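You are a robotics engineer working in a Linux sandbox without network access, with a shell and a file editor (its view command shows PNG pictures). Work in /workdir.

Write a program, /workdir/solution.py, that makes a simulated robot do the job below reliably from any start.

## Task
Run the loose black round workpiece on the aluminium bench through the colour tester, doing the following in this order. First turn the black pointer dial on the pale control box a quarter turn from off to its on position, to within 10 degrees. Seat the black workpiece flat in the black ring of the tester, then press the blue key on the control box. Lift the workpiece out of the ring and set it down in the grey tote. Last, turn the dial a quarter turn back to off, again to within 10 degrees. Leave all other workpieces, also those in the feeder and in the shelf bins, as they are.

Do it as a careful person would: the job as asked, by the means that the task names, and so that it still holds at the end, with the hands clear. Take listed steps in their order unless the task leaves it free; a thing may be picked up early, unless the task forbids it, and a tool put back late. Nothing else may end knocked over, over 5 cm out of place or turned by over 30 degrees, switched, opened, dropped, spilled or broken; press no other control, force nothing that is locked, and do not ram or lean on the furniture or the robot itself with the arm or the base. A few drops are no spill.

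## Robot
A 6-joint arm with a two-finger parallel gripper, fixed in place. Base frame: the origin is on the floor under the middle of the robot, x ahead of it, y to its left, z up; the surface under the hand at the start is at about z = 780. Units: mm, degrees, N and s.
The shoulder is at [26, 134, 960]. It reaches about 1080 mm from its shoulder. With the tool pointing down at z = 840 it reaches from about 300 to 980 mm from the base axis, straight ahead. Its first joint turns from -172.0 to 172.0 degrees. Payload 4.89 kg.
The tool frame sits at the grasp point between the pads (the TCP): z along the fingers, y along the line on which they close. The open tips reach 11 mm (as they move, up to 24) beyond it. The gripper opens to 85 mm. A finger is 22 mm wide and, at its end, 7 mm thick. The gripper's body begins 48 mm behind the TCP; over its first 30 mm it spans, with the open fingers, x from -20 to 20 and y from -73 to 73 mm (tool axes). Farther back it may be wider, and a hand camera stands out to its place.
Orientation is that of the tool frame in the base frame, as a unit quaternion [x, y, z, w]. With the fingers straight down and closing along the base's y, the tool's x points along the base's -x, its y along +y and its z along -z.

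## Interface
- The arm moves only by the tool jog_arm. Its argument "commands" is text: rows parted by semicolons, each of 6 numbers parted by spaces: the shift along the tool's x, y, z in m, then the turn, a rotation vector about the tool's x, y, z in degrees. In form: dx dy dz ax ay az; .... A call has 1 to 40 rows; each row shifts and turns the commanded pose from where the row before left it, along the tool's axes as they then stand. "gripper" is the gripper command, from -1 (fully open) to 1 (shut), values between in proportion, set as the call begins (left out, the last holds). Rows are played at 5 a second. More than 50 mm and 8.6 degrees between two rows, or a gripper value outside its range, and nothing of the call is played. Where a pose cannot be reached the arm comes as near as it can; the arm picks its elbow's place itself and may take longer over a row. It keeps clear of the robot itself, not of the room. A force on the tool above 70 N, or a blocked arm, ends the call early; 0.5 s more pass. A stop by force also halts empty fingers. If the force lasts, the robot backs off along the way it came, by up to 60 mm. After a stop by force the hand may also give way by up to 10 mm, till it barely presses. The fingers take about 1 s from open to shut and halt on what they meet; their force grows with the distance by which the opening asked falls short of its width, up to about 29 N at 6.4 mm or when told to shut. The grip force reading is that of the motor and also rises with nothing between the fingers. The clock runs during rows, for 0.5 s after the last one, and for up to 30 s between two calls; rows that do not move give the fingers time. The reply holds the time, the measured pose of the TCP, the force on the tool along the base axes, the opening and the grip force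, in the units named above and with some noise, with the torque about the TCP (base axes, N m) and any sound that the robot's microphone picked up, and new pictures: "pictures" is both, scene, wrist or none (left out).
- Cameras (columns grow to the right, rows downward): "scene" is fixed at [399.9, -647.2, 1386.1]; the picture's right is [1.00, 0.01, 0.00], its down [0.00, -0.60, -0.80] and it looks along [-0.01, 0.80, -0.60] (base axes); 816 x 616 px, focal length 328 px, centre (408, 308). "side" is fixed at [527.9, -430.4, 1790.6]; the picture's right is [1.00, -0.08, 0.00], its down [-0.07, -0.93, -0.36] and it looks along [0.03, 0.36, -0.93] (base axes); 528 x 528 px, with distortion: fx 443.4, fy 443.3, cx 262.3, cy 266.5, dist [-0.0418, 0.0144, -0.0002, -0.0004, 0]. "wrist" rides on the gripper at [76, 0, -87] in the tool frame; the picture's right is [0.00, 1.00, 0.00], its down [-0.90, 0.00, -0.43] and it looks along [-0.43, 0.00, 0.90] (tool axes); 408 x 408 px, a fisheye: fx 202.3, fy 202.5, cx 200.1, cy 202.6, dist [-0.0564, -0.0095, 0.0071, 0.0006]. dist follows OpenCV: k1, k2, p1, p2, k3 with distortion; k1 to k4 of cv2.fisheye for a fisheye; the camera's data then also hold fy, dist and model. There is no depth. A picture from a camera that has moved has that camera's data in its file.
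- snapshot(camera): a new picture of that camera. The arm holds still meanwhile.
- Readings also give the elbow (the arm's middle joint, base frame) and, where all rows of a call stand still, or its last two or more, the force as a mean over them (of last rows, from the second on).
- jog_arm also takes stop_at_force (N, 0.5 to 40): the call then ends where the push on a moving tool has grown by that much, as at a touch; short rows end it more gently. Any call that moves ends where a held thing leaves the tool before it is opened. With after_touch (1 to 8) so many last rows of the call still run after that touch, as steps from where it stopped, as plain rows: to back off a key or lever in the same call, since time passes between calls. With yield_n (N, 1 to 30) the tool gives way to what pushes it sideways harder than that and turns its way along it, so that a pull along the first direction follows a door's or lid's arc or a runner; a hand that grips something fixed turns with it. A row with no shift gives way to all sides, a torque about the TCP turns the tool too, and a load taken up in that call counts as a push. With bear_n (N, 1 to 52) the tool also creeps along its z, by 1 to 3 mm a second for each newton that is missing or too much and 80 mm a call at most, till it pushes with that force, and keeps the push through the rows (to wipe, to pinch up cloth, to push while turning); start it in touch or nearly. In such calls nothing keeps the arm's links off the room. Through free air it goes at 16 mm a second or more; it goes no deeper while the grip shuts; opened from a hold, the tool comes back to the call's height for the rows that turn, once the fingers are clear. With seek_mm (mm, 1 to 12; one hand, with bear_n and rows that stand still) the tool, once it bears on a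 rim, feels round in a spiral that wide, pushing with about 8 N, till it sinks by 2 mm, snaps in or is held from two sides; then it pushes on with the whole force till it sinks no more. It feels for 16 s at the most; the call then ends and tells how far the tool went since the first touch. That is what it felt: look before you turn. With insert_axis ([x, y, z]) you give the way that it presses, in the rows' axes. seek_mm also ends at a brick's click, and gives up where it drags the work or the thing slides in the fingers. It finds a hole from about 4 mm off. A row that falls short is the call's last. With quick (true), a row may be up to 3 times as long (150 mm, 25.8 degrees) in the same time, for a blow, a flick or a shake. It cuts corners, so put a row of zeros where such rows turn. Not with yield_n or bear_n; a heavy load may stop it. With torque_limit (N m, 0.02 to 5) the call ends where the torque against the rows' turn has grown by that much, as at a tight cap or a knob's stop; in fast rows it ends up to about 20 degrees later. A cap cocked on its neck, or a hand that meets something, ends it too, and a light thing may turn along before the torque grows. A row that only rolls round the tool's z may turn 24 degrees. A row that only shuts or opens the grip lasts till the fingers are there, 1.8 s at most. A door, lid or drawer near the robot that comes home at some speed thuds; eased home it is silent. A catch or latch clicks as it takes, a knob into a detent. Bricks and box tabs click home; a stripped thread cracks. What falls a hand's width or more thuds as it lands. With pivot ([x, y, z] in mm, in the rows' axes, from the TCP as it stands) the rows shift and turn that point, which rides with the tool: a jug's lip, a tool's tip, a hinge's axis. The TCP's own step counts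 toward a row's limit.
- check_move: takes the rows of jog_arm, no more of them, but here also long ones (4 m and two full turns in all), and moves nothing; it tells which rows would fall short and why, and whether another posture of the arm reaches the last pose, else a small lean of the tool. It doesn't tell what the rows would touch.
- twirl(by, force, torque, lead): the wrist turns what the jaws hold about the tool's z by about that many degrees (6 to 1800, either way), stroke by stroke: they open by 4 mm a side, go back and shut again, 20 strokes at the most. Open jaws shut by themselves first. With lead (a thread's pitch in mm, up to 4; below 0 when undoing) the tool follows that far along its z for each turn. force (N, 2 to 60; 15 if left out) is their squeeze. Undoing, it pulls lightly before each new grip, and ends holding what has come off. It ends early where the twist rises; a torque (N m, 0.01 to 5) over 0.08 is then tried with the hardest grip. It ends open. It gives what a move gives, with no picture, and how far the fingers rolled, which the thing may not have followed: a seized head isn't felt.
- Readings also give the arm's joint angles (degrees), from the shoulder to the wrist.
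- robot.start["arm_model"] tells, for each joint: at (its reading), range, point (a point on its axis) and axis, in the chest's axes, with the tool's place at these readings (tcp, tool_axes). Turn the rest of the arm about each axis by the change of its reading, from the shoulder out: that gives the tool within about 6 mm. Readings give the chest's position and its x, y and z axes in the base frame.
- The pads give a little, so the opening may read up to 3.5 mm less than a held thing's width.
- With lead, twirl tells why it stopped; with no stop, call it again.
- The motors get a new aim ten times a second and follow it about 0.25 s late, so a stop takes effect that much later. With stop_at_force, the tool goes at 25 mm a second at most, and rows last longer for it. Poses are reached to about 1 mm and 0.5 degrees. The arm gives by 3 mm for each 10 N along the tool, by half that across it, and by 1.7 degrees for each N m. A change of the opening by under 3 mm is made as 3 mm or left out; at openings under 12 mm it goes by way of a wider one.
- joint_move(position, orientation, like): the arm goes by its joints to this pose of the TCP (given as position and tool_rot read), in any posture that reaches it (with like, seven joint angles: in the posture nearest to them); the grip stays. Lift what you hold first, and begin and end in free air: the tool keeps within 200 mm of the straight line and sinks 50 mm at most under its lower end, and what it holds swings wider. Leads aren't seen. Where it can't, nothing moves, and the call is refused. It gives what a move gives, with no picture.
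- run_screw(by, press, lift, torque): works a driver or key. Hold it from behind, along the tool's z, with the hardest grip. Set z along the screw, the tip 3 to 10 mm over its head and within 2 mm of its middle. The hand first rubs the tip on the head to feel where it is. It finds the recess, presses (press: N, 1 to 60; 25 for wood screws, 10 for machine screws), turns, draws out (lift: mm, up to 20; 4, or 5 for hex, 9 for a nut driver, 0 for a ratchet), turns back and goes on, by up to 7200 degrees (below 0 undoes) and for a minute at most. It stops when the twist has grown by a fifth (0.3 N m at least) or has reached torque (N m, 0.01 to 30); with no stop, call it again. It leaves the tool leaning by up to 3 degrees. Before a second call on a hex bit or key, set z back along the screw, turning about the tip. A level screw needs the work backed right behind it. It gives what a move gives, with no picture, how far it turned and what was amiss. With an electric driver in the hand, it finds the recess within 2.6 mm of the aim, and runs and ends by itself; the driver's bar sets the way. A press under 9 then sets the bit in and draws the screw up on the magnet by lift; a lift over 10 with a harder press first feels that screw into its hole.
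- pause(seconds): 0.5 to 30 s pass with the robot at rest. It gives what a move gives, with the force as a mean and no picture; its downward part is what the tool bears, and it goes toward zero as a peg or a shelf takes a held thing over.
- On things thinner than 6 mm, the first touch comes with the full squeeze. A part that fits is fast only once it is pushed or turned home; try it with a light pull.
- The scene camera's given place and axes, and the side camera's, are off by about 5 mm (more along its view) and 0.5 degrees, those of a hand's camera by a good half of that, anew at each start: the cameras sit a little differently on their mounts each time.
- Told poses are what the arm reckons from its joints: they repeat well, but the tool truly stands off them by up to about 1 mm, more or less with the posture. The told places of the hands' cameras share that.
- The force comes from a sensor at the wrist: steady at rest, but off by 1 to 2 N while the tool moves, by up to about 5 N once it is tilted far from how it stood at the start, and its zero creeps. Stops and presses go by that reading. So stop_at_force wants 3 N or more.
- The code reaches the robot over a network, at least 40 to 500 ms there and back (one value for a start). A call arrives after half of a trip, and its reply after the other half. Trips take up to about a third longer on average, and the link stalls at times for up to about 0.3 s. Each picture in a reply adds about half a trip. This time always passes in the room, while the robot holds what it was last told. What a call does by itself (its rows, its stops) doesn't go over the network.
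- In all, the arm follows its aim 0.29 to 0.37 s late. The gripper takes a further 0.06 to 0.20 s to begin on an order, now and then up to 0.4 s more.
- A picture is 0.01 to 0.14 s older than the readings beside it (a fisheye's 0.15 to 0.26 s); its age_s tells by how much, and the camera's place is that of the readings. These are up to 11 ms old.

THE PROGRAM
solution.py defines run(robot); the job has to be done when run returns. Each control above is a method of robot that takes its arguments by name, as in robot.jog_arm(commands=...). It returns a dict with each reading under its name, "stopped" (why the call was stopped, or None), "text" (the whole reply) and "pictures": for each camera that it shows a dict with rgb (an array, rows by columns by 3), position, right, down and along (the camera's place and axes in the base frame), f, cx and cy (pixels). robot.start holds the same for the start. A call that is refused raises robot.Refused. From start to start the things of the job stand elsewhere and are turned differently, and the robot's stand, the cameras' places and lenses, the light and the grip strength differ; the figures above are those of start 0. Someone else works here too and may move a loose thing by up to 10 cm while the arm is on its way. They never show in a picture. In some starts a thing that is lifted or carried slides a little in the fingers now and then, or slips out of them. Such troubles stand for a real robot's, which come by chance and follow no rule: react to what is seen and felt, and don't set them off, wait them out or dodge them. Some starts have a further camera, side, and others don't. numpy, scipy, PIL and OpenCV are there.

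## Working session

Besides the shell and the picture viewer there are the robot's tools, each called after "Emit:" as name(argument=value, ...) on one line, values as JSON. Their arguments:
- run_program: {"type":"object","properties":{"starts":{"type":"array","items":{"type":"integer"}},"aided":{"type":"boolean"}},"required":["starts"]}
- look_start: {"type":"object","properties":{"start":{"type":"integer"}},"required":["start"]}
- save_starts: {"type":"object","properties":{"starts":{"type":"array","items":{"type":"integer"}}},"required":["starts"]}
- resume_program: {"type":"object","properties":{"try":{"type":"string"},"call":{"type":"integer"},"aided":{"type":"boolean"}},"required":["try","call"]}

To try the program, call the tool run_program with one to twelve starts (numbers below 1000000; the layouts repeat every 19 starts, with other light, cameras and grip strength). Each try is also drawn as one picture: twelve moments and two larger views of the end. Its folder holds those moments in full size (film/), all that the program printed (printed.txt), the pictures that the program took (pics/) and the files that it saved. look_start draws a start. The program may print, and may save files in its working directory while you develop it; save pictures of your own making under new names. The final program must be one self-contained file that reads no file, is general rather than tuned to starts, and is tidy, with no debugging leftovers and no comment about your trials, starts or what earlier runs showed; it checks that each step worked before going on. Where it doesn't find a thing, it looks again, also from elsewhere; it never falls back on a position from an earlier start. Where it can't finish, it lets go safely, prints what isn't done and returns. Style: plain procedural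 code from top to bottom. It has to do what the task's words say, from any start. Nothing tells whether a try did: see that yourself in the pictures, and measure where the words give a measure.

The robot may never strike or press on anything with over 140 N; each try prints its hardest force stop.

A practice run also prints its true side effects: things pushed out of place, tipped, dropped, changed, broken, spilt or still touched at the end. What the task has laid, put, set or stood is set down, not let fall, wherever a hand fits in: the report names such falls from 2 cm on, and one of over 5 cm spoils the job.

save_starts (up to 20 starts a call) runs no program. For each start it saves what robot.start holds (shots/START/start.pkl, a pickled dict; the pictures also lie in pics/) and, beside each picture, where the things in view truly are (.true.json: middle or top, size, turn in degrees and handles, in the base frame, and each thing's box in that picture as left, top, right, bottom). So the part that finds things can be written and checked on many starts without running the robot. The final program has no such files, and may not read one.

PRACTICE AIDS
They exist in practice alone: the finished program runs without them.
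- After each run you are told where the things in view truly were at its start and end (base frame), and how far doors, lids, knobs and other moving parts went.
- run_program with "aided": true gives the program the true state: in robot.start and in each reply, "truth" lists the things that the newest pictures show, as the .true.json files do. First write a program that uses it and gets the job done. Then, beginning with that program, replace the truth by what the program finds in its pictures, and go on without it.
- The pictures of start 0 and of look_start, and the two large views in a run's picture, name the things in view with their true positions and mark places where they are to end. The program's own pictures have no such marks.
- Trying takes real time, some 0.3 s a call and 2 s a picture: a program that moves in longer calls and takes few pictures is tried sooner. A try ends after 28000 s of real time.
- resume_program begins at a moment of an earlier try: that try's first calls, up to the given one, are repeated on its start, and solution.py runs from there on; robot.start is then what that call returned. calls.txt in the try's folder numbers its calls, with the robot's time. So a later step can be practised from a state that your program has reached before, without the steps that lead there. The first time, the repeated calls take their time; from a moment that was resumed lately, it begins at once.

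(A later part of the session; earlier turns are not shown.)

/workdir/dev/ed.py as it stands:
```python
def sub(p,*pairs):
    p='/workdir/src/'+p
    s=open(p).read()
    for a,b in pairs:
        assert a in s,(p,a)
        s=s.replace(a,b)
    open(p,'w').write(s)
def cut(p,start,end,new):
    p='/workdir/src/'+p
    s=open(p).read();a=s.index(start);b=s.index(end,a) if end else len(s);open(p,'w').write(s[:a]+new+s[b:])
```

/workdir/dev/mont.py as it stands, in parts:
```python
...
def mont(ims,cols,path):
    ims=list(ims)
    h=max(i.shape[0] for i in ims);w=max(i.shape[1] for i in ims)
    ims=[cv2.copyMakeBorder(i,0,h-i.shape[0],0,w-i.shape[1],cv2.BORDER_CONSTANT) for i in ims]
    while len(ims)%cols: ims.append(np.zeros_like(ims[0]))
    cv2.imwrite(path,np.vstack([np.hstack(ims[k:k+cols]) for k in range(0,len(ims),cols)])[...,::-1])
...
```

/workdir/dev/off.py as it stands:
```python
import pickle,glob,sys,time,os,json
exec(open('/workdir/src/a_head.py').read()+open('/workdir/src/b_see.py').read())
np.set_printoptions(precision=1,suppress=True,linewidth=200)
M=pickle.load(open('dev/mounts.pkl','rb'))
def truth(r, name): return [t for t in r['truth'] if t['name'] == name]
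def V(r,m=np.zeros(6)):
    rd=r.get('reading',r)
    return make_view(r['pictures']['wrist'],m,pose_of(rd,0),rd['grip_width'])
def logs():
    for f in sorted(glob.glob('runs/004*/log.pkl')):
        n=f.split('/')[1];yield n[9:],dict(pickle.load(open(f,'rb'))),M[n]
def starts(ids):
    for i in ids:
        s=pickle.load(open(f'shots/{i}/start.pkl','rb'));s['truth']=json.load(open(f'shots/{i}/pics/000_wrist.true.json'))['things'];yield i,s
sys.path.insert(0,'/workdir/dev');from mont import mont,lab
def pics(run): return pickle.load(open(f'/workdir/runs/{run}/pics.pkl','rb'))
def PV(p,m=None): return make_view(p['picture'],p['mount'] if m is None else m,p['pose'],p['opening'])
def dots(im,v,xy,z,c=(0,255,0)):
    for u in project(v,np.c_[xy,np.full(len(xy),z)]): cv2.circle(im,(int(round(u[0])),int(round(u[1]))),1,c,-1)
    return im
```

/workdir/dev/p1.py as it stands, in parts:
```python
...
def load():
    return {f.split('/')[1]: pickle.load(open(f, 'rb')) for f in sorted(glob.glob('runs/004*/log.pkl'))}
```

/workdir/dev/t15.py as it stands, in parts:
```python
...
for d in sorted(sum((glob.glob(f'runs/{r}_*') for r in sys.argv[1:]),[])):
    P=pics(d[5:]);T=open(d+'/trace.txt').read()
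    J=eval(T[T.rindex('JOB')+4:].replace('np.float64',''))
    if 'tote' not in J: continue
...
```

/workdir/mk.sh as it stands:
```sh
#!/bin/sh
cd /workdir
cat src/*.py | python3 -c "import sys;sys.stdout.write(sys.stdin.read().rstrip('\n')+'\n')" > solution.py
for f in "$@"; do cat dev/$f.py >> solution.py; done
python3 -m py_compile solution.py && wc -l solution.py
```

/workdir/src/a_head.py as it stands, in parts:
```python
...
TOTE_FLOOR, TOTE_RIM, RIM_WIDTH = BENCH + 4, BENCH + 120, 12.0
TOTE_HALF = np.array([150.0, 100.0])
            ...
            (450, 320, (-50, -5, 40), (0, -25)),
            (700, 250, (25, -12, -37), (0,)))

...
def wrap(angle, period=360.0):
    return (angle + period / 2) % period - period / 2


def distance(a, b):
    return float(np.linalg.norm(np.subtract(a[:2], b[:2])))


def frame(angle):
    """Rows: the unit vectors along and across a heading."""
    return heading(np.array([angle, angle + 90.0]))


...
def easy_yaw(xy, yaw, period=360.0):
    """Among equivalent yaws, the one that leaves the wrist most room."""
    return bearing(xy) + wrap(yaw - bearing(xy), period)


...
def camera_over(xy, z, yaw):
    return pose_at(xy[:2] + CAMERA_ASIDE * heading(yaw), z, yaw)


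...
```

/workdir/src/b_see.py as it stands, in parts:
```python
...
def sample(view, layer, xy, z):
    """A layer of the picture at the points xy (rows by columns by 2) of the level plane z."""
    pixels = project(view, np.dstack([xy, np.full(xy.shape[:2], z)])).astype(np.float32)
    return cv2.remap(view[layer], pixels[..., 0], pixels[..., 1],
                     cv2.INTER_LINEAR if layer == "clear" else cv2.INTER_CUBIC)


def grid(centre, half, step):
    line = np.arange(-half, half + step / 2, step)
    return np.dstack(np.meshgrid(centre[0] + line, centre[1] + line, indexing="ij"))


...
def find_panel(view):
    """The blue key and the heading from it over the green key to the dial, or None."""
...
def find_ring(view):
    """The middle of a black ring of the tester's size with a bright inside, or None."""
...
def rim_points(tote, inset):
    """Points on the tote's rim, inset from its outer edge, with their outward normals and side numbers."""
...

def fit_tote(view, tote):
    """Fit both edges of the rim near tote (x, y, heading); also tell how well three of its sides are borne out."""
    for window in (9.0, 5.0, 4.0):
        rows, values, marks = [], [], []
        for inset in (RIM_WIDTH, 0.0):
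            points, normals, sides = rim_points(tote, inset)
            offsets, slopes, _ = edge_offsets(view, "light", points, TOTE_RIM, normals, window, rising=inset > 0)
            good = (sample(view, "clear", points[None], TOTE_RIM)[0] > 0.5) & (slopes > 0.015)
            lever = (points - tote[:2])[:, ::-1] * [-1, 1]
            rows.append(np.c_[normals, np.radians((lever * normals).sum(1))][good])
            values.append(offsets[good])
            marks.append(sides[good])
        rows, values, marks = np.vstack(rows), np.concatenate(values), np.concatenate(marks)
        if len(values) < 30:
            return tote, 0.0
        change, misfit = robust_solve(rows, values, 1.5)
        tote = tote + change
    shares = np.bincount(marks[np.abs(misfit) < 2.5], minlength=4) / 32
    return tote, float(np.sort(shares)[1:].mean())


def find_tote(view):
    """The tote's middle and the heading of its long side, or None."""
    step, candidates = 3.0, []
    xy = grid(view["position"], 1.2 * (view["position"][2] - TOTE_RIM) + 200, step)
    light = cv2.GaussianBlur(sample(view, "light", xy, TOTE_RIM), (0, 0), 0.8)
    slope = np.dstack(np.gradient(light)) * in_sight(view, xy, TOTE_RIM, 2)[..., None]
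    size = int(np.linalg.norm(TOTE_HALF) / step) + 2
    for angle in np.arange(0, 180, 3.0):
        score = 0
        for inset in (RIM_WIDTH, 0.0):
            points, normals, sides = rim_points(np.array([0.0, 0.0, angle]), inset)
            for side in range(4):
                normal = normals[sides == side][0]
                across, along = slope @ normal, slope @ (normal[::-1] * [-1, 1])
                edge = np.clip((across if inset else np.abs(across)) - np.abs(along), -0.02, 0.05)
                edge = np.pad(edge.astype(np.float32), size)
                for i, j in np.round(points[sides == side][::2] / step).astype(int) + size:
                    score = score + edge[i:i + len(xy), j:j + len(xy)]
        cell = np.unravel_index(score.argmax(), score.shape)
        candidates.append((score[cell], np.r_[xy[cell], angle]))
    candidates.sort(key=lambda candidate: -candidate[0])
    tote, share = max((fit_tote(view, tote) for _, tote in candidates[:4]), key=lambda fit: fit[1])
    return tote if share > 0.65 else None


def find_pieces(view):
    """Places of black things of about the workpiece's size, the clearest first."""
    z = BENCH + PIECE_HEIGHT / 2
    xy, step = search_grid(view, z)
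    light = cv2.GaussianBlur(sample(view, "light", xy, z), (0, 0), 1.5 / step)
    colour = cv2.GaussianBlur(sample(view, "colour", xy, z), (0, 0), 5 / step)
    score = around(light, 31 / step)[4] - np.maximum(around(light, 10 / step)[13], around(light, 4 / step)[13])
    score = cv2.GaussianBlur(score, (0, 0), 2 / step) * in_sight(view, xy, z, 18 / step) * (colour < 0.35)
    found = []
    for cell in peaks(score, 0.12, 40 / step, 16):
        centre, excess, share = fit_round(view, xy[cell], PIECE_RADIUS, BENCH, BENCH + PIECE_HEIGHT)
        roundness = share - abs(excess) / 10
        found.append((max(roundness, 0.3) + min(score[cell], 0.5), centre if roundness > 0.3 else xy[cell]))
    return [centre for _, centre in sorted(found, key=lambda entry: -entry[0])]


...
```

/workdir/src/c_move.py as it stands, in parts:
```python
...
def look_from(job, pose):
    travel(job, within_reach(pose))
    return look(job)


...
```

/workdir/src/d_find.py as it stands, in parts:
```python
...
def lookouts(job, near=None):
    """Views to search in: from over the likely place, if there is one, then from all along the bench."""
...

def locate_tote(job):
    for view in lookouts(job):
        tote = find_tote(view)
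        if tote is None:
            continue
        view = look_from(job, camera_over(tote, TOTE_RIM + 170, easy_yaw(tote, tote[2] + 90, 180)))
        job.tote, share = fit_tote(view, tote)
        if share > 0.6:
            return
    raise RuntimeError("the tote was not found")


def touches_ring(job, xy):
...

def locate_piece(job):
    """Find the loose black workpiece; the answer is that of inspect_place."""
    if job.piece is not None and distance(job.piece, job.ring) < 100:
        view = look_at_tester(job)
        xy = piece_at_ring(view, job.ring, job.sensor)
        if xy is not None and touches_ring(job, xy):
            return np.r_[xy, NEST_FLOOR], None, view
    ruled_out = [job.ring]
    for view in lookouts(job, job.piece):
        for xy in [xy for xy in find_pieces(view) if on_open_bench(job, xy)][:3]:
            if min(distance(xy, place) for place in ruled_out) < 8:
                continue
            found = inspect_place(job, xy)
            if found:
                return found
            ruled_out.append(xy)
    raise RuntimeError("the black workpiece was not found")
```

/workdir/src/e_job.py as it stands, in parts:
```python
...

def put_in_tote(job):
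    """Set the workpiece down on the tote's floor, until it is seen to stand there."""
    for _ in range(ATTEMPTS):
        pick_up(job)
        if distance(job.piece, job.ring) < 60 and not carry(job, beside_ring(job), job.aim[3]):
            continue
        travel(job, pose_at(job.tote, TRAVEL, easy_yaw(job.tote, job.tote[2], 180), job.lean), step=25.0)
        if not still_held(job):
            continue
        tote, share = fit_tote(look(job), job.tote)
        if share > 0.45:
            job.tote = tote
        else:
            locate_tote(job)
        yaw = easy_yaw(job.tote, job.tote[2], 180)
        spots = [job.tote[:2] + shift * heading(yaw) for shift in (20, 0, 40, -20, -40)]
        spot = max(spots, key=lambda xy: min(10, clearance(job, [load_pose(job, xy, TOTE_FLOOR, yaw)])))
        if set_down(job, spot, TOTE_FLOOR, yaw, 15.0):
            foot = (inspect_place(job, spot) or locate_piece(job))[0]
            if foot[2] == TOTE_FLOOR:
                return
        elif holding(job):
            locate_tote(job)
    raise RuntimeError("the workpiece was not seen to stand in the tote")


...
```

Emit:
run_program(starts=[2018,2020,1008,1011,1002,2021], aided=true)

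```text
start 2018: the program ran to its end; ended at 39 s after 26 calls; force stops 0; side effects: none; picture: runs/020_start2018/film.png
truly, at the start (base frame, mm): main switch middle [872.0, -268.0, 845.0], turned to 0.0 degrees (shut 0.0, open 90.0); round workpiece middle [438.0, 40.0, 791.0], turned -173.0 degrees; tester nest top [875.0, -60.0, 790.0], turned -90.0 degrees; TEST key middle [870.0, -366.0, 837.0], slid to -0.0 (shut 0.0, open 2.0); crate top [490.0, -353.0, 784.0], turned -90.0 degrees; round workpiece middle [550.0, -33.0, 791.0], turned -90.0 degrees; marker cap middle [702.0, 60.0, 787.0], turned -83.0 degrees
truly, at the end (base frame, mm): main switch middle [872.0, -268.0, 845.0], turned to 0.0 degrees (shut 0.0, open 90.0); round workpiece middle [438.0, 40.0, 791.0], turned -173.0 degrees; tester nest top [875.0, -60.0, 790.0], turned -90.0 degrees; TEST key middle [870.0, -366.0, 837.0], slid to -0.0 (shut 0.0, open 2.0); crate top [490.0, -353.0, 784.0], turned -90.0 degrees; grey tote middle [490.0, -353.0, 840.0], turned -90.0 degrees; sponge middle [720.0, -410.0, 796.0]; marker cap middle [675.0, -319.0, 789.0], turned -93.0 degrees; marker cap middle [675.0, -281.0, 789.0], turned -87.0 degrees; blue ink marker middle [728.0, -322.0, 787.0], turned -93.0 degrees; red ink marker middle [728.0, -278.0, 787.0], turned -87.0 degrees; emergency stop button middle [875.0, -418.0, 859.0], slid to 0.0 (shut 0.0, open 6.0); FEED key middle [870.0, -325.0, 837.0], slid to -0.0 (shut 0.0, open 2.0); pen test card middle [728.0, -120.0, 780.0], turned -88.0 degrees
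truly, parts that move: main switch turns from 0 (shut) to 90 (open) degrees: 0 at the start, 0 to 0 on the way, 0 at the end; TEST key slides from 0 (shut) to 2 (open) mm: -0 at the start, -0 to -0 on the way, -0 at the end; FEED key slides from 0 (shut) to 2 (open) mm: -0 at the start, -0 to -0 on the way, -0 at the end; feeder pusher slides from 0 (shut) to 75 (open) mm: 0 at the start, 0 to 0 on the way, 0 at the end; emergency stop button slides from 0 (shut) to 6 (open) mm: 0 at the start, 0 to 0 on the way, 0 at the end; clip handle turns from -1 (shut) to 23 (open) degrees: -1.1 at the start, -1.1 to -1.1 on the way, -1.1 at the end

start 2020: the program ran to its end; ended at 41 s after 26 calls; force stops 0; side effects: none; picture: runs/020_start2020/film.png
truly, at the start (base frame, mm): main switch middle [872.0, -318.0, 845.0], turned to 0.0 degrees (shut 0.0, open 90.0); round workpiece middle [380.0, 106.0, 791.0], turned 144.0 degrees; tester nest top [875.0, -110.0, 790.0], turned -90.0 degrees; TEST key middle [870.0, -416.0, 837.0], slid to -0.0 (shut 0.0, open 2.0); crate top [490.0, -176.0, 784.0], turned -90.0 degrees; grey tote middle [490.0, -176.0, 840.0], turned -90.0 degrees
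truly, at the end (base frame, mm): main switch middle [872.0, -318.0, 845.0], turned to 0.0 degrees (shut 0.0, open 90.0); round workpiece middle [380.0, 106.0, 791.0], turned 144.0 degrees; tester nest top [875.0, -110.0, 790.0], turned -90.0 degrees; TEST key middle [870.0, -416.0, 837.0], slid to -0.0 (shut 0.0, open 2.0); crate top [490.0, -176.0, 784.0], turned -90.0 degrees; marker cap middle [675.0, -369.0, 789.0], turned -93.0 degrees; sponge middle [720.0, -460.0, 796.0]; marker cap middle [675.0, -331.0, 789.0], turned -87.0 degrees; blue ink marker middle [728.0, -372.0, 787.0], turned -93.0 degrees; red ink marker middle [728.0, -328.0, 787.0], turned -87.0 degrees; emergency stop button middle [875.0, -468.0, 859.0], slid to 0.0 (shut 0.0, open 6.0); FEED key middle [870.0, -375.0, 837.0], slid to -0.0 (shut 0.0, open 2.0); grey tote middle [490.0, -176.0, 840.0], turned -90.0 degrees; pen test card middle [728.0, -170.0, 780.0], turned -88.0 degrees
truly, parts that move: main switch turns from 0 (shut) to 90 (open) degrees: 0 at the start, 0 to 0 on the way, 0 at the end; TEST key slides from 0 (shut) to 2 (open) mm: -0 at the start, -0 to -0 on the way, -0 at the end; FEED key slides from 0 (shut) to 2 (open) mm: -0 at the start, -0 to -0 on the way, -0 at the end; emergency stop button slides from 0 (shut) to 6 (open) mm: 0 at the start, 0 to 0 on the way, 0 at the end; clip handle turns from -1 (shut) to 23 (open) degrees: -1.1 at the start, -1.1 to -1.1 on the way, -1.1 at the end; feeder pusher slides from 0 (shut) to 75 (open) mm: 0 at the start, 0 to 0 on the way, 0 at the end

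start 1008: the program ran to its end; ended at 49 s after 26 calls; force stops 0; side effects: none; picture: runs/020_start1008/film.png
truly, at the start (base frame, mm): main switch middle [822.0, -268.0, 845.0], turned to 0.0 degrees (shut 0.0, open 90.0); round workpiece middle [535.0, 184.0, 791.0], turned -126.0 degrees; tester nest top [825.0, -60.0, 790.0], turned -90.0 degrees; TEST key middle [820.0, -366.0, 837.0], slid to -0.0 (shut 0.0, open 2.0); crate top [459.0, -258.0, 784.0], turned -99.0 degrees; round workpiece middle [500.0, 59.0, 791.0], turned -90.0 degrees; marker cap middle [652.0, 60.0, 787.0], turned -83.0 degrees
truly, at the end (base frame, mm): main switch middle [822.0, -268.0, 845.0], turned to 0.0 degrees (shut 0.0, open 90.0); round workpiece middle [535.0, 184.0, 791.0], turned -126.0 degrees; tester nest top [825.0, -60.0, 790.0], turned -90.0 degrees; TEST key middle [820.0, -366.0, 837.0], slid to -0.0 (shut 0.0, open 2.0); crate top [459.0, -258.0, 784.0], turned -99.0 degrees; sponge middle [670.0, -410.0, 796.0]; marker cap middle [625.0, -319.0, 789.0], turned -93.0 degrees; emergency stop button middle [825.0, -418.0, 859.0], slid to 0.0 (shut 0.0, open 6.0); blue ink marker middle [678.0, -322.0, 787.0], turned -93.0 degrees; marker cap middle [625.0, -281.0, 789.0], turned -87.0 degrees; red ink marker middle [678.0, -278.0, 787.0], turned -87.0 degrees; FEED key middle [820.0, -325.0, 837.0], slid to -0.0 (shut 0.0, open 2.0); grey tote middle [459.0, -258.0, 840.0], turned -99.0 degrees; pen test card middle [678.0, -120.0, 780.0], turned -88.0 degrees
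truly, parts that move: main switch turns from 0 (shut) to 90 (open) degrees: 0 at the start, 0 to 0 on the way, 0 at the end; TEST key slides from 0 (shut) to 2 (open) mm: -0 at the start, -0 to -0 on the way, -0 at the end; FEED key slides from 0 (shut) to 2 (open) mm: -0 at the start, -0 to -0 on the way, -0 at the end; feeder pusher slides from 0 (shut) to 75 (open) mm: 0 at the start, 0 to 0 on the way, 0 at the end; emergency stop button slides from 0 (shut) to 6 (open) mm: 0 at the start, 0 to 0 on the way, 0 at the end; clip handle turns from -1 (shut) to 23 (open) degrees: -1.1 at the start, -1.1 to -1.1 on the way, -1.1 at the end

start 1011: the program ran to its end; ended at 53 s after 26 calls; force stops 0; side effects: none; picture: runs/020_start1011/film.png
truly, at the start (base frame, mm): main switch middle [872.0, -268.0, 845.0], turned to 0.0 degrees (shut 0.0, open 90.0); round workpiece middle [438.0, 40.0, 791.0], turned -173.0 degrees; tester nest top [875.0, -60.0, 790.0], turned -90.0 degrees; TEST key middle [870.0, -366.0, 837.0], slid to -0.0 (shut 0.0, open 2.0); crate top [490.0, -353.0, 784.0], turned -90.0 degrees; grey tote middle [490.0, -353.0, 840.0], turned -90.0 degrees
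truly, at the end (base frame, mm): main switch middle [872.0, -268.0, 845.0], turned to 0.0 degrees (shut 0.0, open 90.0); round workpiece middle [438.0, 40.0, 791.0], turned -173.0 degrees; tester nest top [875.0, -60.0, 790.0], turned -90.0 degrees; TEST key middle [870.0, -366.0, 837.0], slid to -0.0 (shut 0.0, open 2.0); crate top [490.0, -353.0, 784.0], turned -90.0 degrees; grey tote middle [490.0, -353.0, 840.0], turned -90.0 degrees; sponge middle [720.0, -410.0, 796.0]; marker cap middle [675.0, -319.0, 789.0], turned -93.0 degrees; marker cap middle [675.0, -281.0, 789.0], turned -87.0 degrees; blue ink marker middle [728.0, -322.0, 787.0], turned -93.0 degrees; red ink marker middle [728.0, -278.0, 787.0], turned -87.0 degrees; emergency stop button middle [875.0, -418.0, 859.0], slid to 0.0 (shut 0.0, open 6.0); FEED key middle [870.0, -325.0, 837.0], slid to -0.0 (shut 0.0, open 2.0); pen test card middle [728.0, -120.0, 780.0], turned -88.0 degrees
truly, parts that move: main switch turns from 0 (shut) to 90 (open) degrees: 0 at the start, 0 to 0 on the way, 0 at the end; TEST key slides from 0 (shut) to 2 (open) mm: -0 at the start, -0 to -0 on the way, -0 at the end; FEED key slides from 0 (shut) to 2 (open) mm: -0 at the start, -0 to -0 on the way, -0 at the end; emergency stop button slides from 0 (shut) to 6 (open) mm: 0 at the start, 0 to 0 on the way, 0 at the end; clip handle turns from -1 (shut) to 23 (open) degrees: -1.1 at the start, -1.1 to -1.1 on the way, -1.1 at the end

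start 1002: the program ran to its end; ended at 46 s after 26 calls; force stops 0; side effects: none; picture: runs/020_start1002/film.png
truly, at the start (base frame, mm): main switch middle [772.0, -268.0, 845.0], turned to 0.0 degrees (shut 0.0, open 90.0); round workpiece middle [274.0, 151.0, 791.0], turned 159.0 degrees; tester nest top [775.0, -60.0, 790.0], turned -90.0 degrees; TEST key middle [770.0, -366.0, 837.0], slid to -0.0 (shut 0.0, open 2.0); crate top [352.0, -195.0, 784.0], turned -73.0 degrees; round workpiece middle [450.0, 172.0, 791.0], turned -90.0 degrees; marker cap middle [602.0, 60.0, 787.0], turned -83.0 degrees
truly, at the end (base frame, mm): main switch middle [772.0, -268.0, 845.0], turned to 0.0 degrees (shut 0.0, open 90.0); round workpiece middle [274.0, 151.0, 791.0], turned 159.0 degrees; tester nest top [775.0, -60.0, 790.0], turned -90.0 degrees; TEST key middle [770.0, -366.0, 837.0], slid to -0.0 (shut 0.0, open 2.0); crate top [352.0, -195.0, 784.0], turned -73.0 degrees; emergency stop button middle [775.0, -418.0, 859.0], slid to 0.0 (shut 0.0, open 6.0); sponge middle [620.0, -410.0, 796.0]; FEED key middle [770.0, -325.0, 837.0], slid to -0.0 (shut 0.0, open 2.0); blue ink marker middle [628.0, -322.0, 787.0], turned -93.0 degrees; marker cap middle [575.0, -319.0, 789.0], turned -93.0 degrees; red ink marker middle [628.0, -278.0, 787.0], turned -87.0 degrees; marker cap middle [575.0, -281.0, 789.0], turned -87.0 degrees; pen test card middle [628.0, -120.0, 780.0], turned -88.0 degrees; grey tote middle [352.0, -195.0, 840.0], turned -73.0 degrees; feeder pusher middle [930.0, -237.0, 812.0], slid to 0.0 (shut 0.0, open 75.0); round workpiece middle [930.0, -160.0, 856.0], turned -10.0 degrees
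truly, parts that move: main switch turns from 0 (shut) to 90 (open) degrees: 0 at the start, 0 to 0 on the way, 0 at the end; TEST key slides from 0 (shut) to 2 (open) mm: -0 at the start, -0 to -0 on the way, -0 at the end; feeder pusher slides from 0 (shut) to 75 (open) mm: 0 at the start, 0 to 0 on the way, 0 at the end; FEED key slides from 0 (shut) to 2 (open) mm: -0 at the start, -0 to -0 on the way, -0 at the end; emergency stop button slides from 0 (shut) to 6 (open) mm: 0 at the start, 0 to 0 on the way, 0 at the end; clip handle turns from -1 (shut) to 23 (open) degrees: -1.1 at the start, -1.1 to -1.1 on the way, -1.1 at the end

start 2021: the program ran to its end; ended at 41 s after 26 calls; force stops 0; side effects: none; picture: runs/020_start2021/film.png
truly, at the start (base frame, mm): main switch middle [772.0, -268.0, 845.0], turned to 0.0 degrees (shut 0.0, open 90.0); round workpiece middle [512.0, 297.0, 791.0], turned -111.0 degrees; tester nest top [775.0, -60.0, 790.0], turned -90.0 degrees; TEST key middle [770.0, -366.0, 837.0], slid to -0.0 (shut 0.0, open 2.0); crate top [342.0, -129.0, 784.0], turned 80.0 degrees; marker cap middle [575.0, -319.0, 789.0], turned -93.0 degrees; sponge middle [620.0, -410.0, 796.0]; marker cap middle [575.0, -281.0, 789.0], turned -87.0 degrees; blue ink marker middle [628.0, -322.0, 787.0], turned -93.0 degrees; grey tote middle [342.0, -129.0, 840.0], turned 80.0 degrees; red ink marker middle [628.0, -278.0, 787.0], turned -87.0 degrees; emergency stop button middle [775.0, -418.0, 859.0], slid to 0.0 (shut 0.0, open 6.0); FEED key middle [770.0, -325.0, 837.0], slid to -0.0 (shut 0.0, open 2.0)
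truly, at the end (base frame, mm): main switch middle [772.0, -268.0, 845.0], turned to 0.0 degrees (shut 0.0, open 90.0); round workpiece middle [512.0, 297.0, 791.0], turned -111.0 degrees; tester nest top [775.0, -60.0, 790.0], turned -90.0 degrees; TEST key middle [770.0, -366.0, 837.0], slid to -0.0 (shut 0.0, open 2.0); crate top [342.0, -129.0, 784.0], turned 80.0 degrees; emergency stop button middle [775.0, -418.0, 859.0], slid to 0.0 (shut 0.0, open 6.0); sponge middle [620.0, -410.0, 796.0]; blue ink marker middle [628.0, -322.0, 787.0], turned -93.0 degrees; FEED key middle [770.0, -325.0, 837.0], slid to -0.0 (shut 0.0, open 2.0); marker cap middle [575.0, -319.0, 789.0], turned -93.0 degrees; red ink marker middle [628.0, -278.0, 787.0], turned -87.0 degrees; marker cap middle [575.0, -281.0, 789.0], turned -87.0 degrees; pen test card middle [628.0, -120.0, 780.0], turned -88.0 degrees; feeder pusher middle [930.0, -237.0, 812.0], slid to 0.0 (shut 0.0, open 75.0); round workpiece middle [930.0, -160.0, 856.0], turned -10.0 degrees; grey tote middle [342.0, -129.0, 840.0], turned 80.0 degrees
truly, parts that move: main switch turns from 0 (shut) to 90 (open) degrees: 0 at the start, 0 to 0 on the way, 0 at the end; TEST key slides from 0 (shut) to 2 (open) mm: -0 at the start, -0 to -0 on the way, -0 at the end; emergency stop button slides from 0 (shut) to 6 (open) mm: 0 at the start, 0 to 0 on the way, 0 at the end; FEED key slides from 0 (shut) to 2 (open) mm: -0 at the start, -0 to -0 on the way, -0 at the end; feeder pusher slides from 0 (shut) to 75 (open) mm: 0 at the start, 0 to 0 on the way, 0 at the end; clip handle turns from -1 (shut) to 23 (open) degrees: -1.1 at the start, -1.1 to -1.1 on the way, -1.1 at the end
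```

```bash
cd /workdir && cat > dev/t16.py <<'EOF'
exec(open('dev/off.py').read())
G={'2018':((870,-366),(490,-353),(438,40)),'2020':((870,-416),(490,-176),(380,106)),'1008':((820,-366),(459,-258),(535,184)),'1011':((870,-366),(490,-353),(438,40)),'1002':((770,-366),(352,-195),(274,151)),'2021':((770,-366),(342,-129),(512,297))}
for s,(key,tote,pc) in G.items():
    P=pics('020_start'+s); ring=np.add(key,(5,306)); rows=[[],[],[],[]]
    for p in P:
        v=PV(p)
        e=lambda x,t:'   -' if x is None else '%4.0f'%distance(x,t)
        k=find_panel(v); rows[0].append(e(k and k[0],key)); rows[1].append(e(find_ring(v),ring)); rows[2].append(e(find_tote(v),tote))
        c=[i for i,x in enumerate(find_pieces(v)) if distance(x,pc)<20]; rows[3].append('  #%d'%c[0] if c else '   -')
    for n,r in zip(('panel','ring ','tote ','piece'),rows): print(s,n,*r)
EOF
python3 dev/t16.py
```

```text
2018 panel    8    -    4    5    -    -    -    -    -    -    -    -    -
2018 ring     -    -    4    8    -    -    5    5    -    3    3    5   11
2018 tote     3  241    -    3    5    5    2    3    -    -    -    -    2
2018 piece   #0   #0   #0    -   #0    -   #0   #0   #0    -    -    -    -
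2020 panel    -    -    5    2    -    -    -    -    -    -    -    -    -
2020 ring     -    -    1    4    -    -    2    2    -    -    3    2    9
2020 tote     3    4    -    -    4    4    2    3    -    -    -    -    -
2020 piece   #0   #0    -    -    -    -   #0   #0   #0   #0    -    -    -
1008 panel   12   14   10    7    -   17    -   16    -    -    -    -    -
1008 ring     -    -    4    5    9    9    7    7    9    -    8    4    7
1008 tote     5    -    -    -    8    7    6    4    -    -    -    -    -
1008 piece   #1   #0   #0    -    -    -   #0   #0   #0   #0   #0    -    -
1011 panel   12    -    8    7    -    -    -    -    -    -    -    -    -
1011 ring     -    -    3    4    -    -    7    7    -    -    8    4    5
1011 tote     -    -    -    -    5    5    -    -    -    -    -    -    -
1011 piece   #0   #0   #0    -   #0    -   #0   #0   #0    -    -    -    -
1002 panel    5    8    5    5    -   11    -    -    -    -    -    5    6
1002 ring     -    -    5   10   17    -    2    7    -    -    7    6    -
1002 tote     8    -    -    -   19    -    6    -    -    -    -    -    -
1002 piece   #0   #0    -    -    -    -   #0    -   #0    -    -    -    -
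2021 panel    5    9    9    4    -   11    -    6    -    -    -    6    4
2021 ring     -    -    6    5    8    9    6    7   13   12   11    4    -
2021 tote     5    6    -    -    4    -    6    -    -    -    -    -    -
2021 piece   #0   #0   #0    -    -    -   #0   #0   #0   #0   #0    -    -
```

```bash
cd /workdir && cat > dev/t17.py <<'EOF'
exec(open('dev/off.py').read().replace("return tote if share > 0.65 else None","xx"))
src=open('src/b_see.py').read()
a=src.index('def find_tote');b=src.index('def find_pieces')
exec(src[a:b].replace("return tote if share > 0.65 else None","return tote, share"))
G={'2018':(490,-353,90),'2020':(490,-176,90),'1008':(459,-258,81),'1011':(490,-353,90),'1002':(352,-195,107),'2021':(342,-129,80)}
ims=[]
for s,tote in G.items():
    P=pics('020_start'+s); row=[]
    for i,p in enumerate(P):
        v=PV(p); t,sh=find_tote(v); ok=distance(t,tote)<25
        tr=fit_tote(v,np.array(tote,float))[1]
        row.append(f"{sh:.2f}{'*' if ok else 'F'}({tr:.2f})")
        if (s,i) in (('2018',1),('1011',0),('1011',6),('1011',3),('1008',1),('2020',2)):
            im=p['picture']['rgb'].copy()
            for ins in (0,12): dots(im,v,rim_points(t,ins)[0],900.)
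            ims.append(lab(cv2.resize(im,None,fx=1.3,fy=1.3),f'{s} {i}'))
    print(s,*row)
mont(ims,3,'v/m.png')
from numpy import array
for d in sorted(glob.glob('runs/01[689]_*')):
    P=pics(d[5:]);T=open(d+'/trace.txt').read(); J=eval(T[T.rindex('JOB')+4:].replace('np.float64',''))
    if 'tote' not in J: continue
    row=[]
    for p in P:
        if 1000<p['pose'][2]<1080:
            t,sh=find_tote(PV(p)); row.append(f"{p['where'][-5:]}:{sh:.2f}{'*' if distance(t,J['tote'])<25 else 'F'}")
    print(d[5:],*row)
EOF
time python3 dev/t17.py
```

```text
2018 0.96*(0.96) 0.68F(0.59) 0.56F(0.00) 0.85*(0.81) 0.93*(0.93) 0.96*(0.86) 0.90*(0.90) 0.78*(0.78) 0.61F(0.00) 0.51F(0.00) 0.45F(0.00) 0.50F(0.31) 0.67*(0.67)
2020 0.96*(0.95) 0.75*(0.74) 0.55F(0.36) 0.54*(0.54) 0.99*(0.97) 0.74*(0.74) 0.94*(0.94) 0.89*(0.88) 0.47F(0.20) 0.41F(0.00) 0.48F(0.00) 0.53F(0.41) 0.54F(0.39)
1008 0.68*(0.55) 0.53*(0.53) 0.52F(0.00) 0.49F(0.49) 0.68*(0.69) 0.68*(0.68) 0.66*(0.54) 0.66*(0.65) 0.43F(0.00) 0.50F(0.00) 0.47F(0.00) 0.57F(0.00) 0.52F(0.51)
1011 0.65*(0.64) 0.53F(0.41) 0.58F(0.00) 0.59F(0.57) 0.72*(0.72) 0.75*(0.74) 0.62*(0.76) 0.56*(0.56) 0.56F(0.00) 0.47F(0.00) 0.46F(0.00) 0.50F(0.00) 0.53F(0.61)
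1002 0.88*(0.86) 0.49*(0.48) 0.48F(0.00) 0.64F(0.00) 0.70*(0.77) 0.54*(0.57) 0.78*(0.76) 0.50F(0.44) 0.47F(0.00) 0.43F(0.00) 0.55F(0.00) 0.42F(0.00) 0.53F(0.00)
2021 0.97*(0.96) 0.79*(0.79) 0.53F(0.00) 0.51F(0.00) 0.84*(0.84) 0.52F(0.49) 0.90*(0.88) 0.51F(0.50) 0.44F(0.17) 0.55F(0.00) 0.50F(0.00) 0.54F(0.00) 0.53F(0.00)
016_start1008 _tote:0.70* piece:0.38F _tote:0.67*
016_start1011 _tote:0.94* piece:0.67* _tote:0.80*
016_start1012 _tote:0.92* piece:0.58F _tote:0.94*
016_start1013 _tote:0.84* piece:0.71* piece:0.68* piece:0.82* _tote:0.76*
018_start2014 _tote:0.98* piece:0.47F _tote:0.91*
018_start2015 _tote:0.96* piece:0.45F _tote:0.83*
018_start2016 _tote:0.97* piece:0.49F piece:0.48F piece:0.60F _tote:0.93*
018_start2017 _tote:0.96* piece:0.67* piece:0.46F piece:0.43F _tote:0.89*
018_start2019 _tote:0.97* piece:0.62F _tote:0.93*
018_start2021 _tote:0.96* piece:0.51F _tote:0.84*
018_start2022 _tote:0.92* piece:0.59* piece:0.76* piece:0.76* _tote:0.88*
018_start2023 _tote:0.96* piece:0.51F _tote:0.90*
019_start2018 ester:0.49F _tote:0.98* piece:0.73* _tote:0.84*
019_start2020 panel:0.55F ester:0.57F _tote:0.95* piece:0.65* _tote:0.79*
real	1m56.000s
user	1m55.008s
sys	0m1.172s
```

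View /workdir/v/m.png

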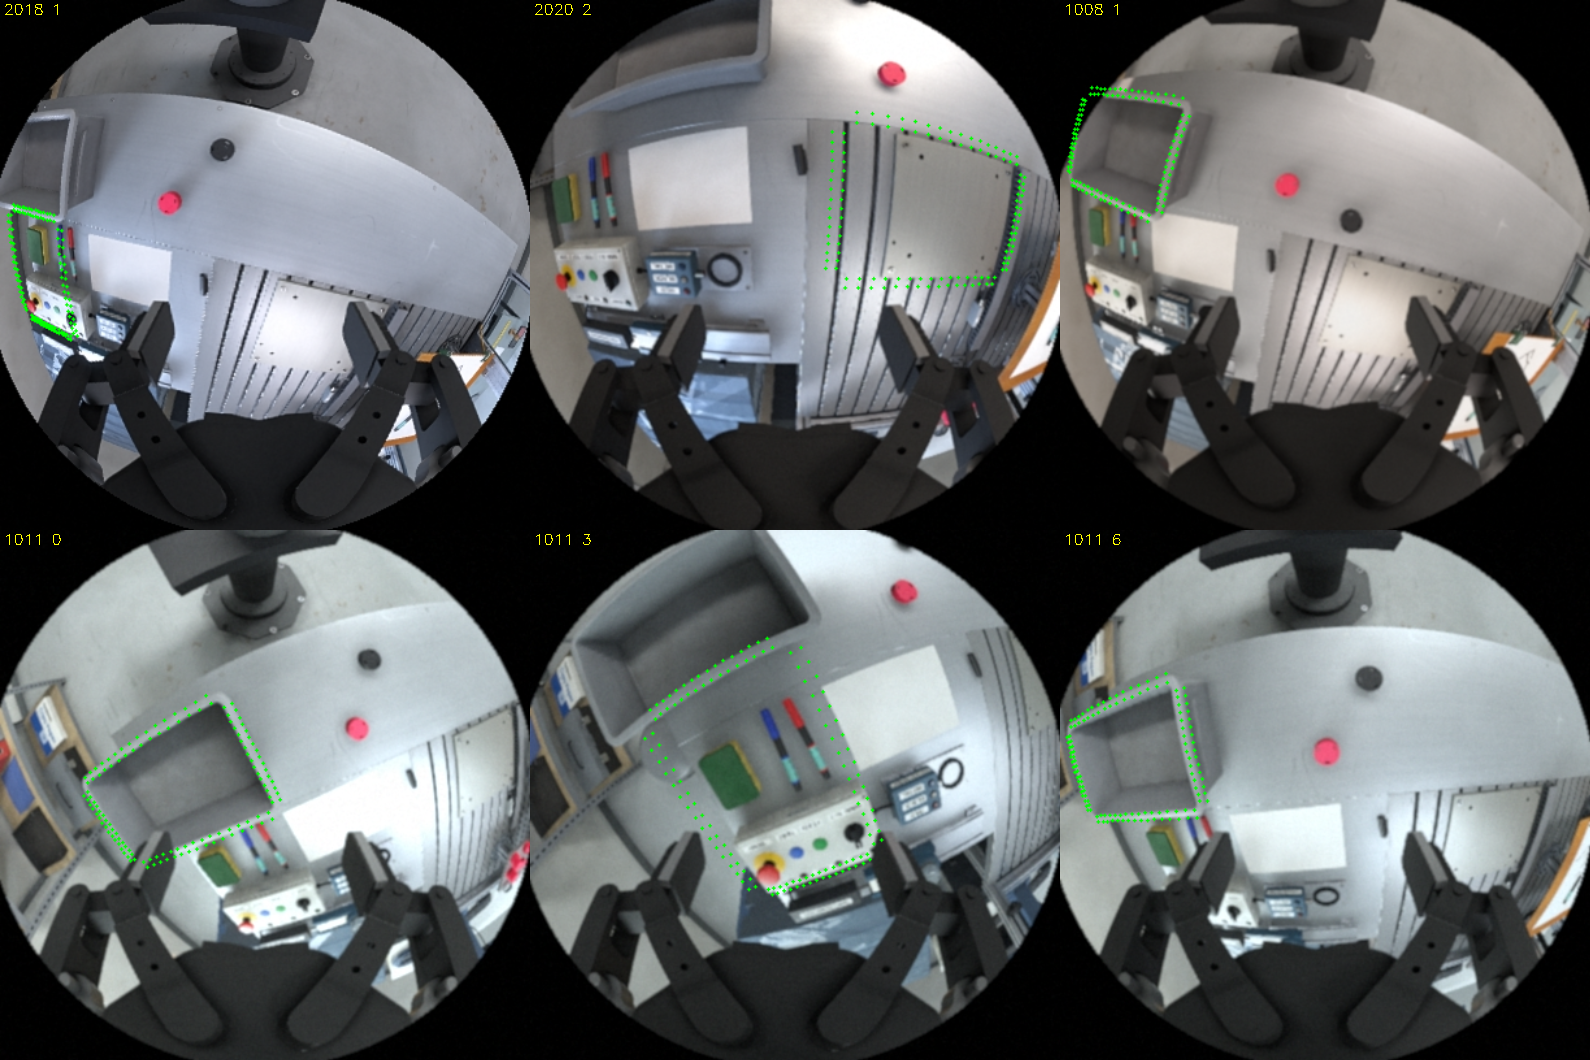

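```bash
cd /workdir && cat > dev/t18.py <<'EOF'
exec(open('dev/off.py').read())
src=open('src/b_see.py').read()
a=src.index('def find_tote');b=src.index('def find_pieces')
s=src[a:b]; s=s[:s.index('    tote, share = max(')]+"    return [fit_tote(view, tote) for _, tote in candidates[:4]]\n"
exec(s)
from numpy import array
G={'2018':(490,-353,90),'2020':(490,-176,90),'1008':(459,-258,81),'1011':(490,-353,90),'1002':(352,-195,107),'2021':(342,-129,80)}
jobs=[('020_start'+s,i,t) for s,t in G.items() for i in range(13)]
for d in sorted(glob.glob('runs/01[5689]_*')):
    P=pics(d[5:]);T=open(d+'/trace.txt').read(); J=eval(T[T.rindex('JOB')+4:].replace('np.float64',''))
    if 'tote' in J: jobs+=[(d[5:],i,J['tote']) for i,p in enumerate(P[:26]) if p['pose'][2]>1000 and (p['where'] in('locate_tote','locate_piece','put_in_tote'))]
def work(j):
    r,i,t=j; p=pics(r)[i]
    return r,i,np.array(t,float),find_tote(PV(p))
from multiprocessing import Pool
cv2.setNumThreads(0)
with Pool(2) as pool: out=pool.map(work,jobs,8)
pickle.dump(out,open('dev/totes.pkl','wb')); print(len(out))
EOF
time OMP_NUM_THREADS=1 OPENBLAS_NUM_THREADS=1 python3 dev/t18.py
cat > dev/t19.py <<'EOF'
exec(open('dev/off.py').read())
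import functools
pics=functools.lru_cache(2)(pics)
rows=[]
for r,i,t,fits in pickle.load(open('dev/totes.pkl','rb')):
    v=PV(pics(r)[i]); seen=[]
    for tote,sh in fits:
        if sh<0.45 or any(distance(tote,s)<10 for s in seen): continue
        seen.append(tote)
        xy=tote[:2]+grid((0,0),1.0,0.04)*(TOTE_HALF-2*RIM_WIDTH)@frame(tote[2])
        L=sample(v,'light',xy,TOTE_RIM); C=sample(v,'clear',xy,TOTE_RIM)>0.5
        rp=rim_points(tote,RIM_WIDTH/2)[0][None]; R=sample(v,'light',rp,TOTE_RIM)[sample(v,'clear',rp,TOTE_RIM)>0.5]
        if C.sum()<100: continue
        hp=np.abs(cv2.GaussianBlur(L,(0,0),0.7)-cv2.GaussianBlur(L,(0,0),2.5))
        d=distance(tote,t); ok=d<20 and abs(wrap(tote[2]-t[2],180))<6
        rows.append((ok,sh,np.median(R)-np.median(L[C]),np.median(R)-np.percentile(L[C],90),np.percentile(hp[C],75),np.percentile(hp[C],90),d,r,i))
A=np.array([x[:7] for x in rows],float); T=A[:,0]>0
np.set_printoptions(precision=3)
print(T.sum(),(~T).sum())
for k,n in enumerate('share darker d90 hp75 hp90'.split(),1): print(n,'T',np.percentile(A[T,k],[0,2,10,50,90,98,100]),'F',np.percentile(A[~T,k],[0,2,10,50,90,98,100]))
for x in rows:
    if (not x[0] and x[2]>0.1 and x[5]<0.12): print(np.array(x[:7],float),x[7:])
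EOF
python3 dev/t19.py
```

```text
212
172 96
share T [0.479 0.49  0.595 0.849 0.958 0.985 1.   ] F [0.458 0.458 0.458 0.51  0.599 0.699 0.719]
darker T [0.246 0.287 0.366 0.504 0.639 0.678 0.727] F [-0.337 -0.269 -0.207  0.061  0.379  0.507  0.537]
d90 T [-0.028  0.066  0.182  0.298  0.383  0.448  0.496] F [-0.866 -0.748 -0.601 -0.319  0.036  0.232  0.47 ]
hp75 T [0.019 0.023 0.027 0.044 0.078 0.087 0.097] F [0.029 0.037 0.052 0.086 0.144 0.192 0.213]
hp90 T [0.031 0.038 0.05  0.085 0.129 0.144 0.16 ] F [0.051 0.073 0.102 0.164 0.242 0.304 0.377]
[ 0.     0.594  0.343 -0.157  0.052  0.108 49.198] ('020_start2018', 12)
[  0.      0.469   0.101  -0.035   0.039   0.081 291.543] ('020_start2020', 8)
[  0.      0.49    0.256  -0.314   0.063   0.101 202.799] ('020_start1008', 3)
[ 0.     0.521  0.293 -0.083  0.057  0.111 59.398] ('020_start1008', 5)
[ 0.     0.562  0.373 -0.016  0.065  0.117 74.345] ('020_start1011', 0)
[ 0.     0.531  0.41   0.116  0.05   0.087 78.138] ('020_start1011', 5)
[  0.      0.469   0.315  -0.041   0.076   0.119 863.085] ('020_start1011', 9)
[  0.      0.458   0.255  -0.127   0.074   0.117 865.23 ] ('020_start1011', 9)
[ 0.     0.531  0.458 -0.041  0.052  0.09  46.502] ('020_start1011', 12)
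[ 0.     0.531  0.281  0.142  0.029  0.051 20.909] ('020_start1002', 5)
[ 0.     0.708  0.441  0.013  0.047  0.105 45.998] ('020_start2021', 6)
[ 0.     0.521  0.537  0.47   0.042  0.069 72.563] ('015_start1002', 14)
[ 0.     0.469  0.47   0.351  0.063  0.095 72.177] ('015_start1005', 16)
[ 0.     0.479  0.504 -0.033  0.075  0.113 39.075] ('015_start1005', 25)
[ 0.     0.458  0.289 -0.213  0.066  0.115 38.286] ('015_start1006', 22)
[ 0.     0.583  0.367  0.073  0.064  0.11  73.178] ('016_start1012', 13)
[ 0.     0.51   0.47  -0.049  0.061  0.102 44.424] ('016_start1012', 22)
[ 0.     0.698  0.367  0.079  0.064  0.112 71.365] ('018_start2019', 13)
[ 0.     0.719  0.534  0.003  0.068  0.108 42.4  ] ('018_start2019', 22)
[ 0.     0.458  0.461  0.218  0.074  0.117 13.284] ('018_start2021', 10)
real	1m34.691s
user	3m3.034s
sys	0m2.721s
```

```bash
cd /workdir && cat > /tmp/e.py <<'EOF'
exec(open('/workdir/dev/ed.py').read())
sub('b_see.py',
('''def fit_tote(view, tote):
''','''def is_hollow(view, tote):
    """Whether the inside of a tote at this place is darker than its rim, nearly all over."""
    inside = tote[:2] + grid((0, 0), 1.0, 0.04) * (TOTE_HALF - 2 * RIM_WIDTH) @ frame(tote[2])
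    inside, rim = [sample(view, "light", xy, TOTE_RIM)[sample(view, "clear", xy, TOTE_RIM) > 0.5]
                   for xy in (inside, rim_points(tote, RIM_WIDTH / 2)[0][None])]
    return min(len(inside), len(rim)) > 10 and np.median(rim) - np.percentile(inside, 90) > 0.05


def fit_tote(view, tote):
'''),
('''    return tote, float(np.sort(shares)[1:].mean())
''','''    return tote, float(np.sort(shares)[1:].mean()) if is_hollow(view, tote) else 0.0
'''),
('''def find_tote(view):
    """The tote's middle and the heading of its long side, or None."""''',
'''def find_tote(view, *guesses):
    """Search the whole view for the tote; the answer is the best one of fit_tote."""'''),
('''    tote, share = max((fit_tote(view, tote) for _, tote in candidates[:4]), key=lambda fit: fit[1])
    return tote if share > 0.65 else None
''','''    guesses += tuple(tote for _, tote in candidates[:4])
    return max((fit_tote(view, tote) for tote in guesses), key=lambda fit: fit[1])
'''))
sub('d_find.py',
('''def locate_tote(job):
    for view in lookouts(job):
        tote = find_tote(view)
        if tote is None:
            continue
        view = look_from(job, camera_over(tote, TOTE_RIM + 170, easy_yaw(tote, tote[2] + 90, 180)))
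        job.tote, share = fit_tote(view, tote)
        if share > 0.6:
            return
''','''def locate_tote(job):
    """Find the tote's middle and the heading of its long side, and confirm them from straight above."""
    for view in lookouts(job):
        tote, share = find_tote(view)
        if share < 0.5:
            continue
        view = look_from(job, camera_over(tote, TOTE_RIM + 170, easy_yaw(tote, tote[2] + 90, 180)))
        found, share = find_tote(view, tote)
        if share > 0.6 and distance(found, tote) < 30:
            job.tote = found
            return
'''))
sub('a_head.py',('(700, 250, (25, -12, -37), (0,)))','(800, 260, (10, -12, -34), (0,)))'))
EOF
python3 /tmp/e.py; cat > dev/t20.py <<'EOF'
exec(open('dev/off.py').read())
from numpy import array
def hol(view,tote):
    inside = tote[:2] + grid((0, 0), 1.0, 0.04) * (TOTE_HALF - 2 * RIM_WIDTH) @ frame(tote[2])
    inside, rim = [sample(view, "light", xy, TOTE_RIM)[sample(view, "clear", xy, TOTE_RIM) > 0.5] for xy in (inside, rim_points(tote, RIM_WIDTH / 2)[0][None])]
    return np.median(rim) - np.percentile(inside, 90)
for d in sorted(glob.glob('runs/01[5689]_*')):
    P=pics(d[5:]);T=open(d+'/trace.txt').read(); J=eval(T[T.rindex('JOB')+4:].replace('np.float64',''))
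    if 'tote' not in J: continue
    Q=[p for p in P if p['where']=='locate_tote'][:2]+[p for p in P if p['where']=='put_in_tote'][:1]
    a,s=find_tote(PV(Q[0])); b,s2=find_tote(PV(Q[1]),a); c,s3=fit_tote(PV(Q[2]),b)
    print(d[5:],'%.2f %.2f %.2f |'%(s,s2,s3),'%.2f %.2f %.2f'%tuple(hol(PV(q),t) for q,t in zip(Q,(a,b,c))),'err %.1f %.1f %.1f'%tuple(distance(t,J['tote']) for t in (a,b,c)))
G={'2018':(490,-353,90),'2020':(490,-176,90),'1008':(459,-258,81),'1011':(490,-353,90),'1002':(352,-195,107),'2021':(342,-129,80)}
for s,tote in G.items():
    print(s,*['%.2f:%.0f'%(sh,distance(t,tote)) if sh>=0.5 else '-' for t,sh in (find_tote(PV(p)) for p in pics('020_start'+s))])
EOF
python3 dev/t20.py
```

```text
015_start1001 0.97 0.92 0.66 | 0.29 0.29 0.32 err 0.6 0.5 0.0
015_start1002 0.89 0.84 0.56 | 0.30 0.32 0.17 err 2.1 1.9 0.0
015_start1003 0.90 0.96 0.65 | 0.27 0.34 0.23 err 0.2 0.4 0.0
015_start1004 0.94 0.97 0.61 | 0.29 0.32 0.09 err 0.6 0.2 0.0
015_start1005 0.92 0.97 0.66 | 0.28 0.32 0.23 err 1.6 1.2 0.0
015_start1006 0.86 0.97 0.57 | 0.18 0.28 0.23 err 2.5 2.5 0.0
015_start1007 0.96 0.99 0.59 | 0.29 0.35 0.15 err 0.4 0.6 0.1
015_start1008 0.77 0.91 0.44 | 0.40 0.38 0.24 err 1.4 0.6 1.2
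015_start1009 0.99 0.97 0.68 | 0.25 0.29 0.27 err 0.6 1.3 0.0
015_start1010 0.95 0.97 0.58 | 0.31 0.32 0.07 err 2.2 1.3 0.0
016_start1008 0.74 0.83 0.56 | 0.40 0.37 0.28 err 3.1 1.2 0.0
016_start1011 0.71 0.94 0.70 | 0.28 0.32 0.33 err 3.7 1.6 0.1
016_start1012 0.82 0.92 0.71 | 0.27 0.31 0.35 err 2.8 1.0 0.0
016_start1013 0.91 0.84 0.75 | 0.35 0.33 0.36 err 1.8 1.3 0.0
018_start2014 0.98 0.98 0.71 | 0.28 0.33 0.38 err 1.6 0.9 0.0
018_start2015 0.90 0.96 0.72 | 0.30 0.34 0.35 err 1.3 0.4 0.0
018_start2016 1.00 0.97 0.73 | 0.21 0.29 0.24 err 0.6 0.5 0.1
018_start2017 0.91 0.96 0.75 | 0.29 0.37 0.38 err 1.0 0.7 0.0
018_start2019 0.86 0.97 0.72 | 0.29 0.31 0.35 err 3.1 1.5 0.1
018_start2021 0.96 0.96 0.72 | 0.36 0.35 0.40 err 0.6 0.7 0.0
018_start2022 0.90 0.93 0.70 | 0.32 0.34 0.32 err 1.6 0.5 0.0
018_start2023 0.91 0.96 0.72 | 0.31 0.34 0.29 err 1.7 1.1 0.0
019_start2018 0.96 0.99 0.67 | 0.32 0.30 0.26 err 1.2 1.6 0.1
019_start2020 0.92 0.95 0.71 | 0.31 0.33 0.41 err 1.3 1.2 0.0
2018 0.96:3 0.59:2 - 0.85:3 0.93:5 0.96:5 0.90:2 0.78:3 - - - - 0.67:2
2020 0.96:3 0.75:4 - 0.54:3 0.99:4 0.74:4 0.94:2 0.89:3 - - - - -
1008 0.68:5 0.53:5 - - 0.68:8 0.68:7 0.66:6 0.66:4 - - - - -
1011 0.65:1 - - 0.57:3 0.72:5 0.75:5 0.62:9 0.56:3 - - - - -
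1002 0.88:8 - - - 0.70:19 0.54:9 0.78:6 - - - - - -
2021 0.97:5 0.79:6 - - 0.84:4 - 0.90:6 0.50:4 - - - - -
```

```bash
cd /workdir && ./mk.sh harness
```

```text
1037 solution.py
```

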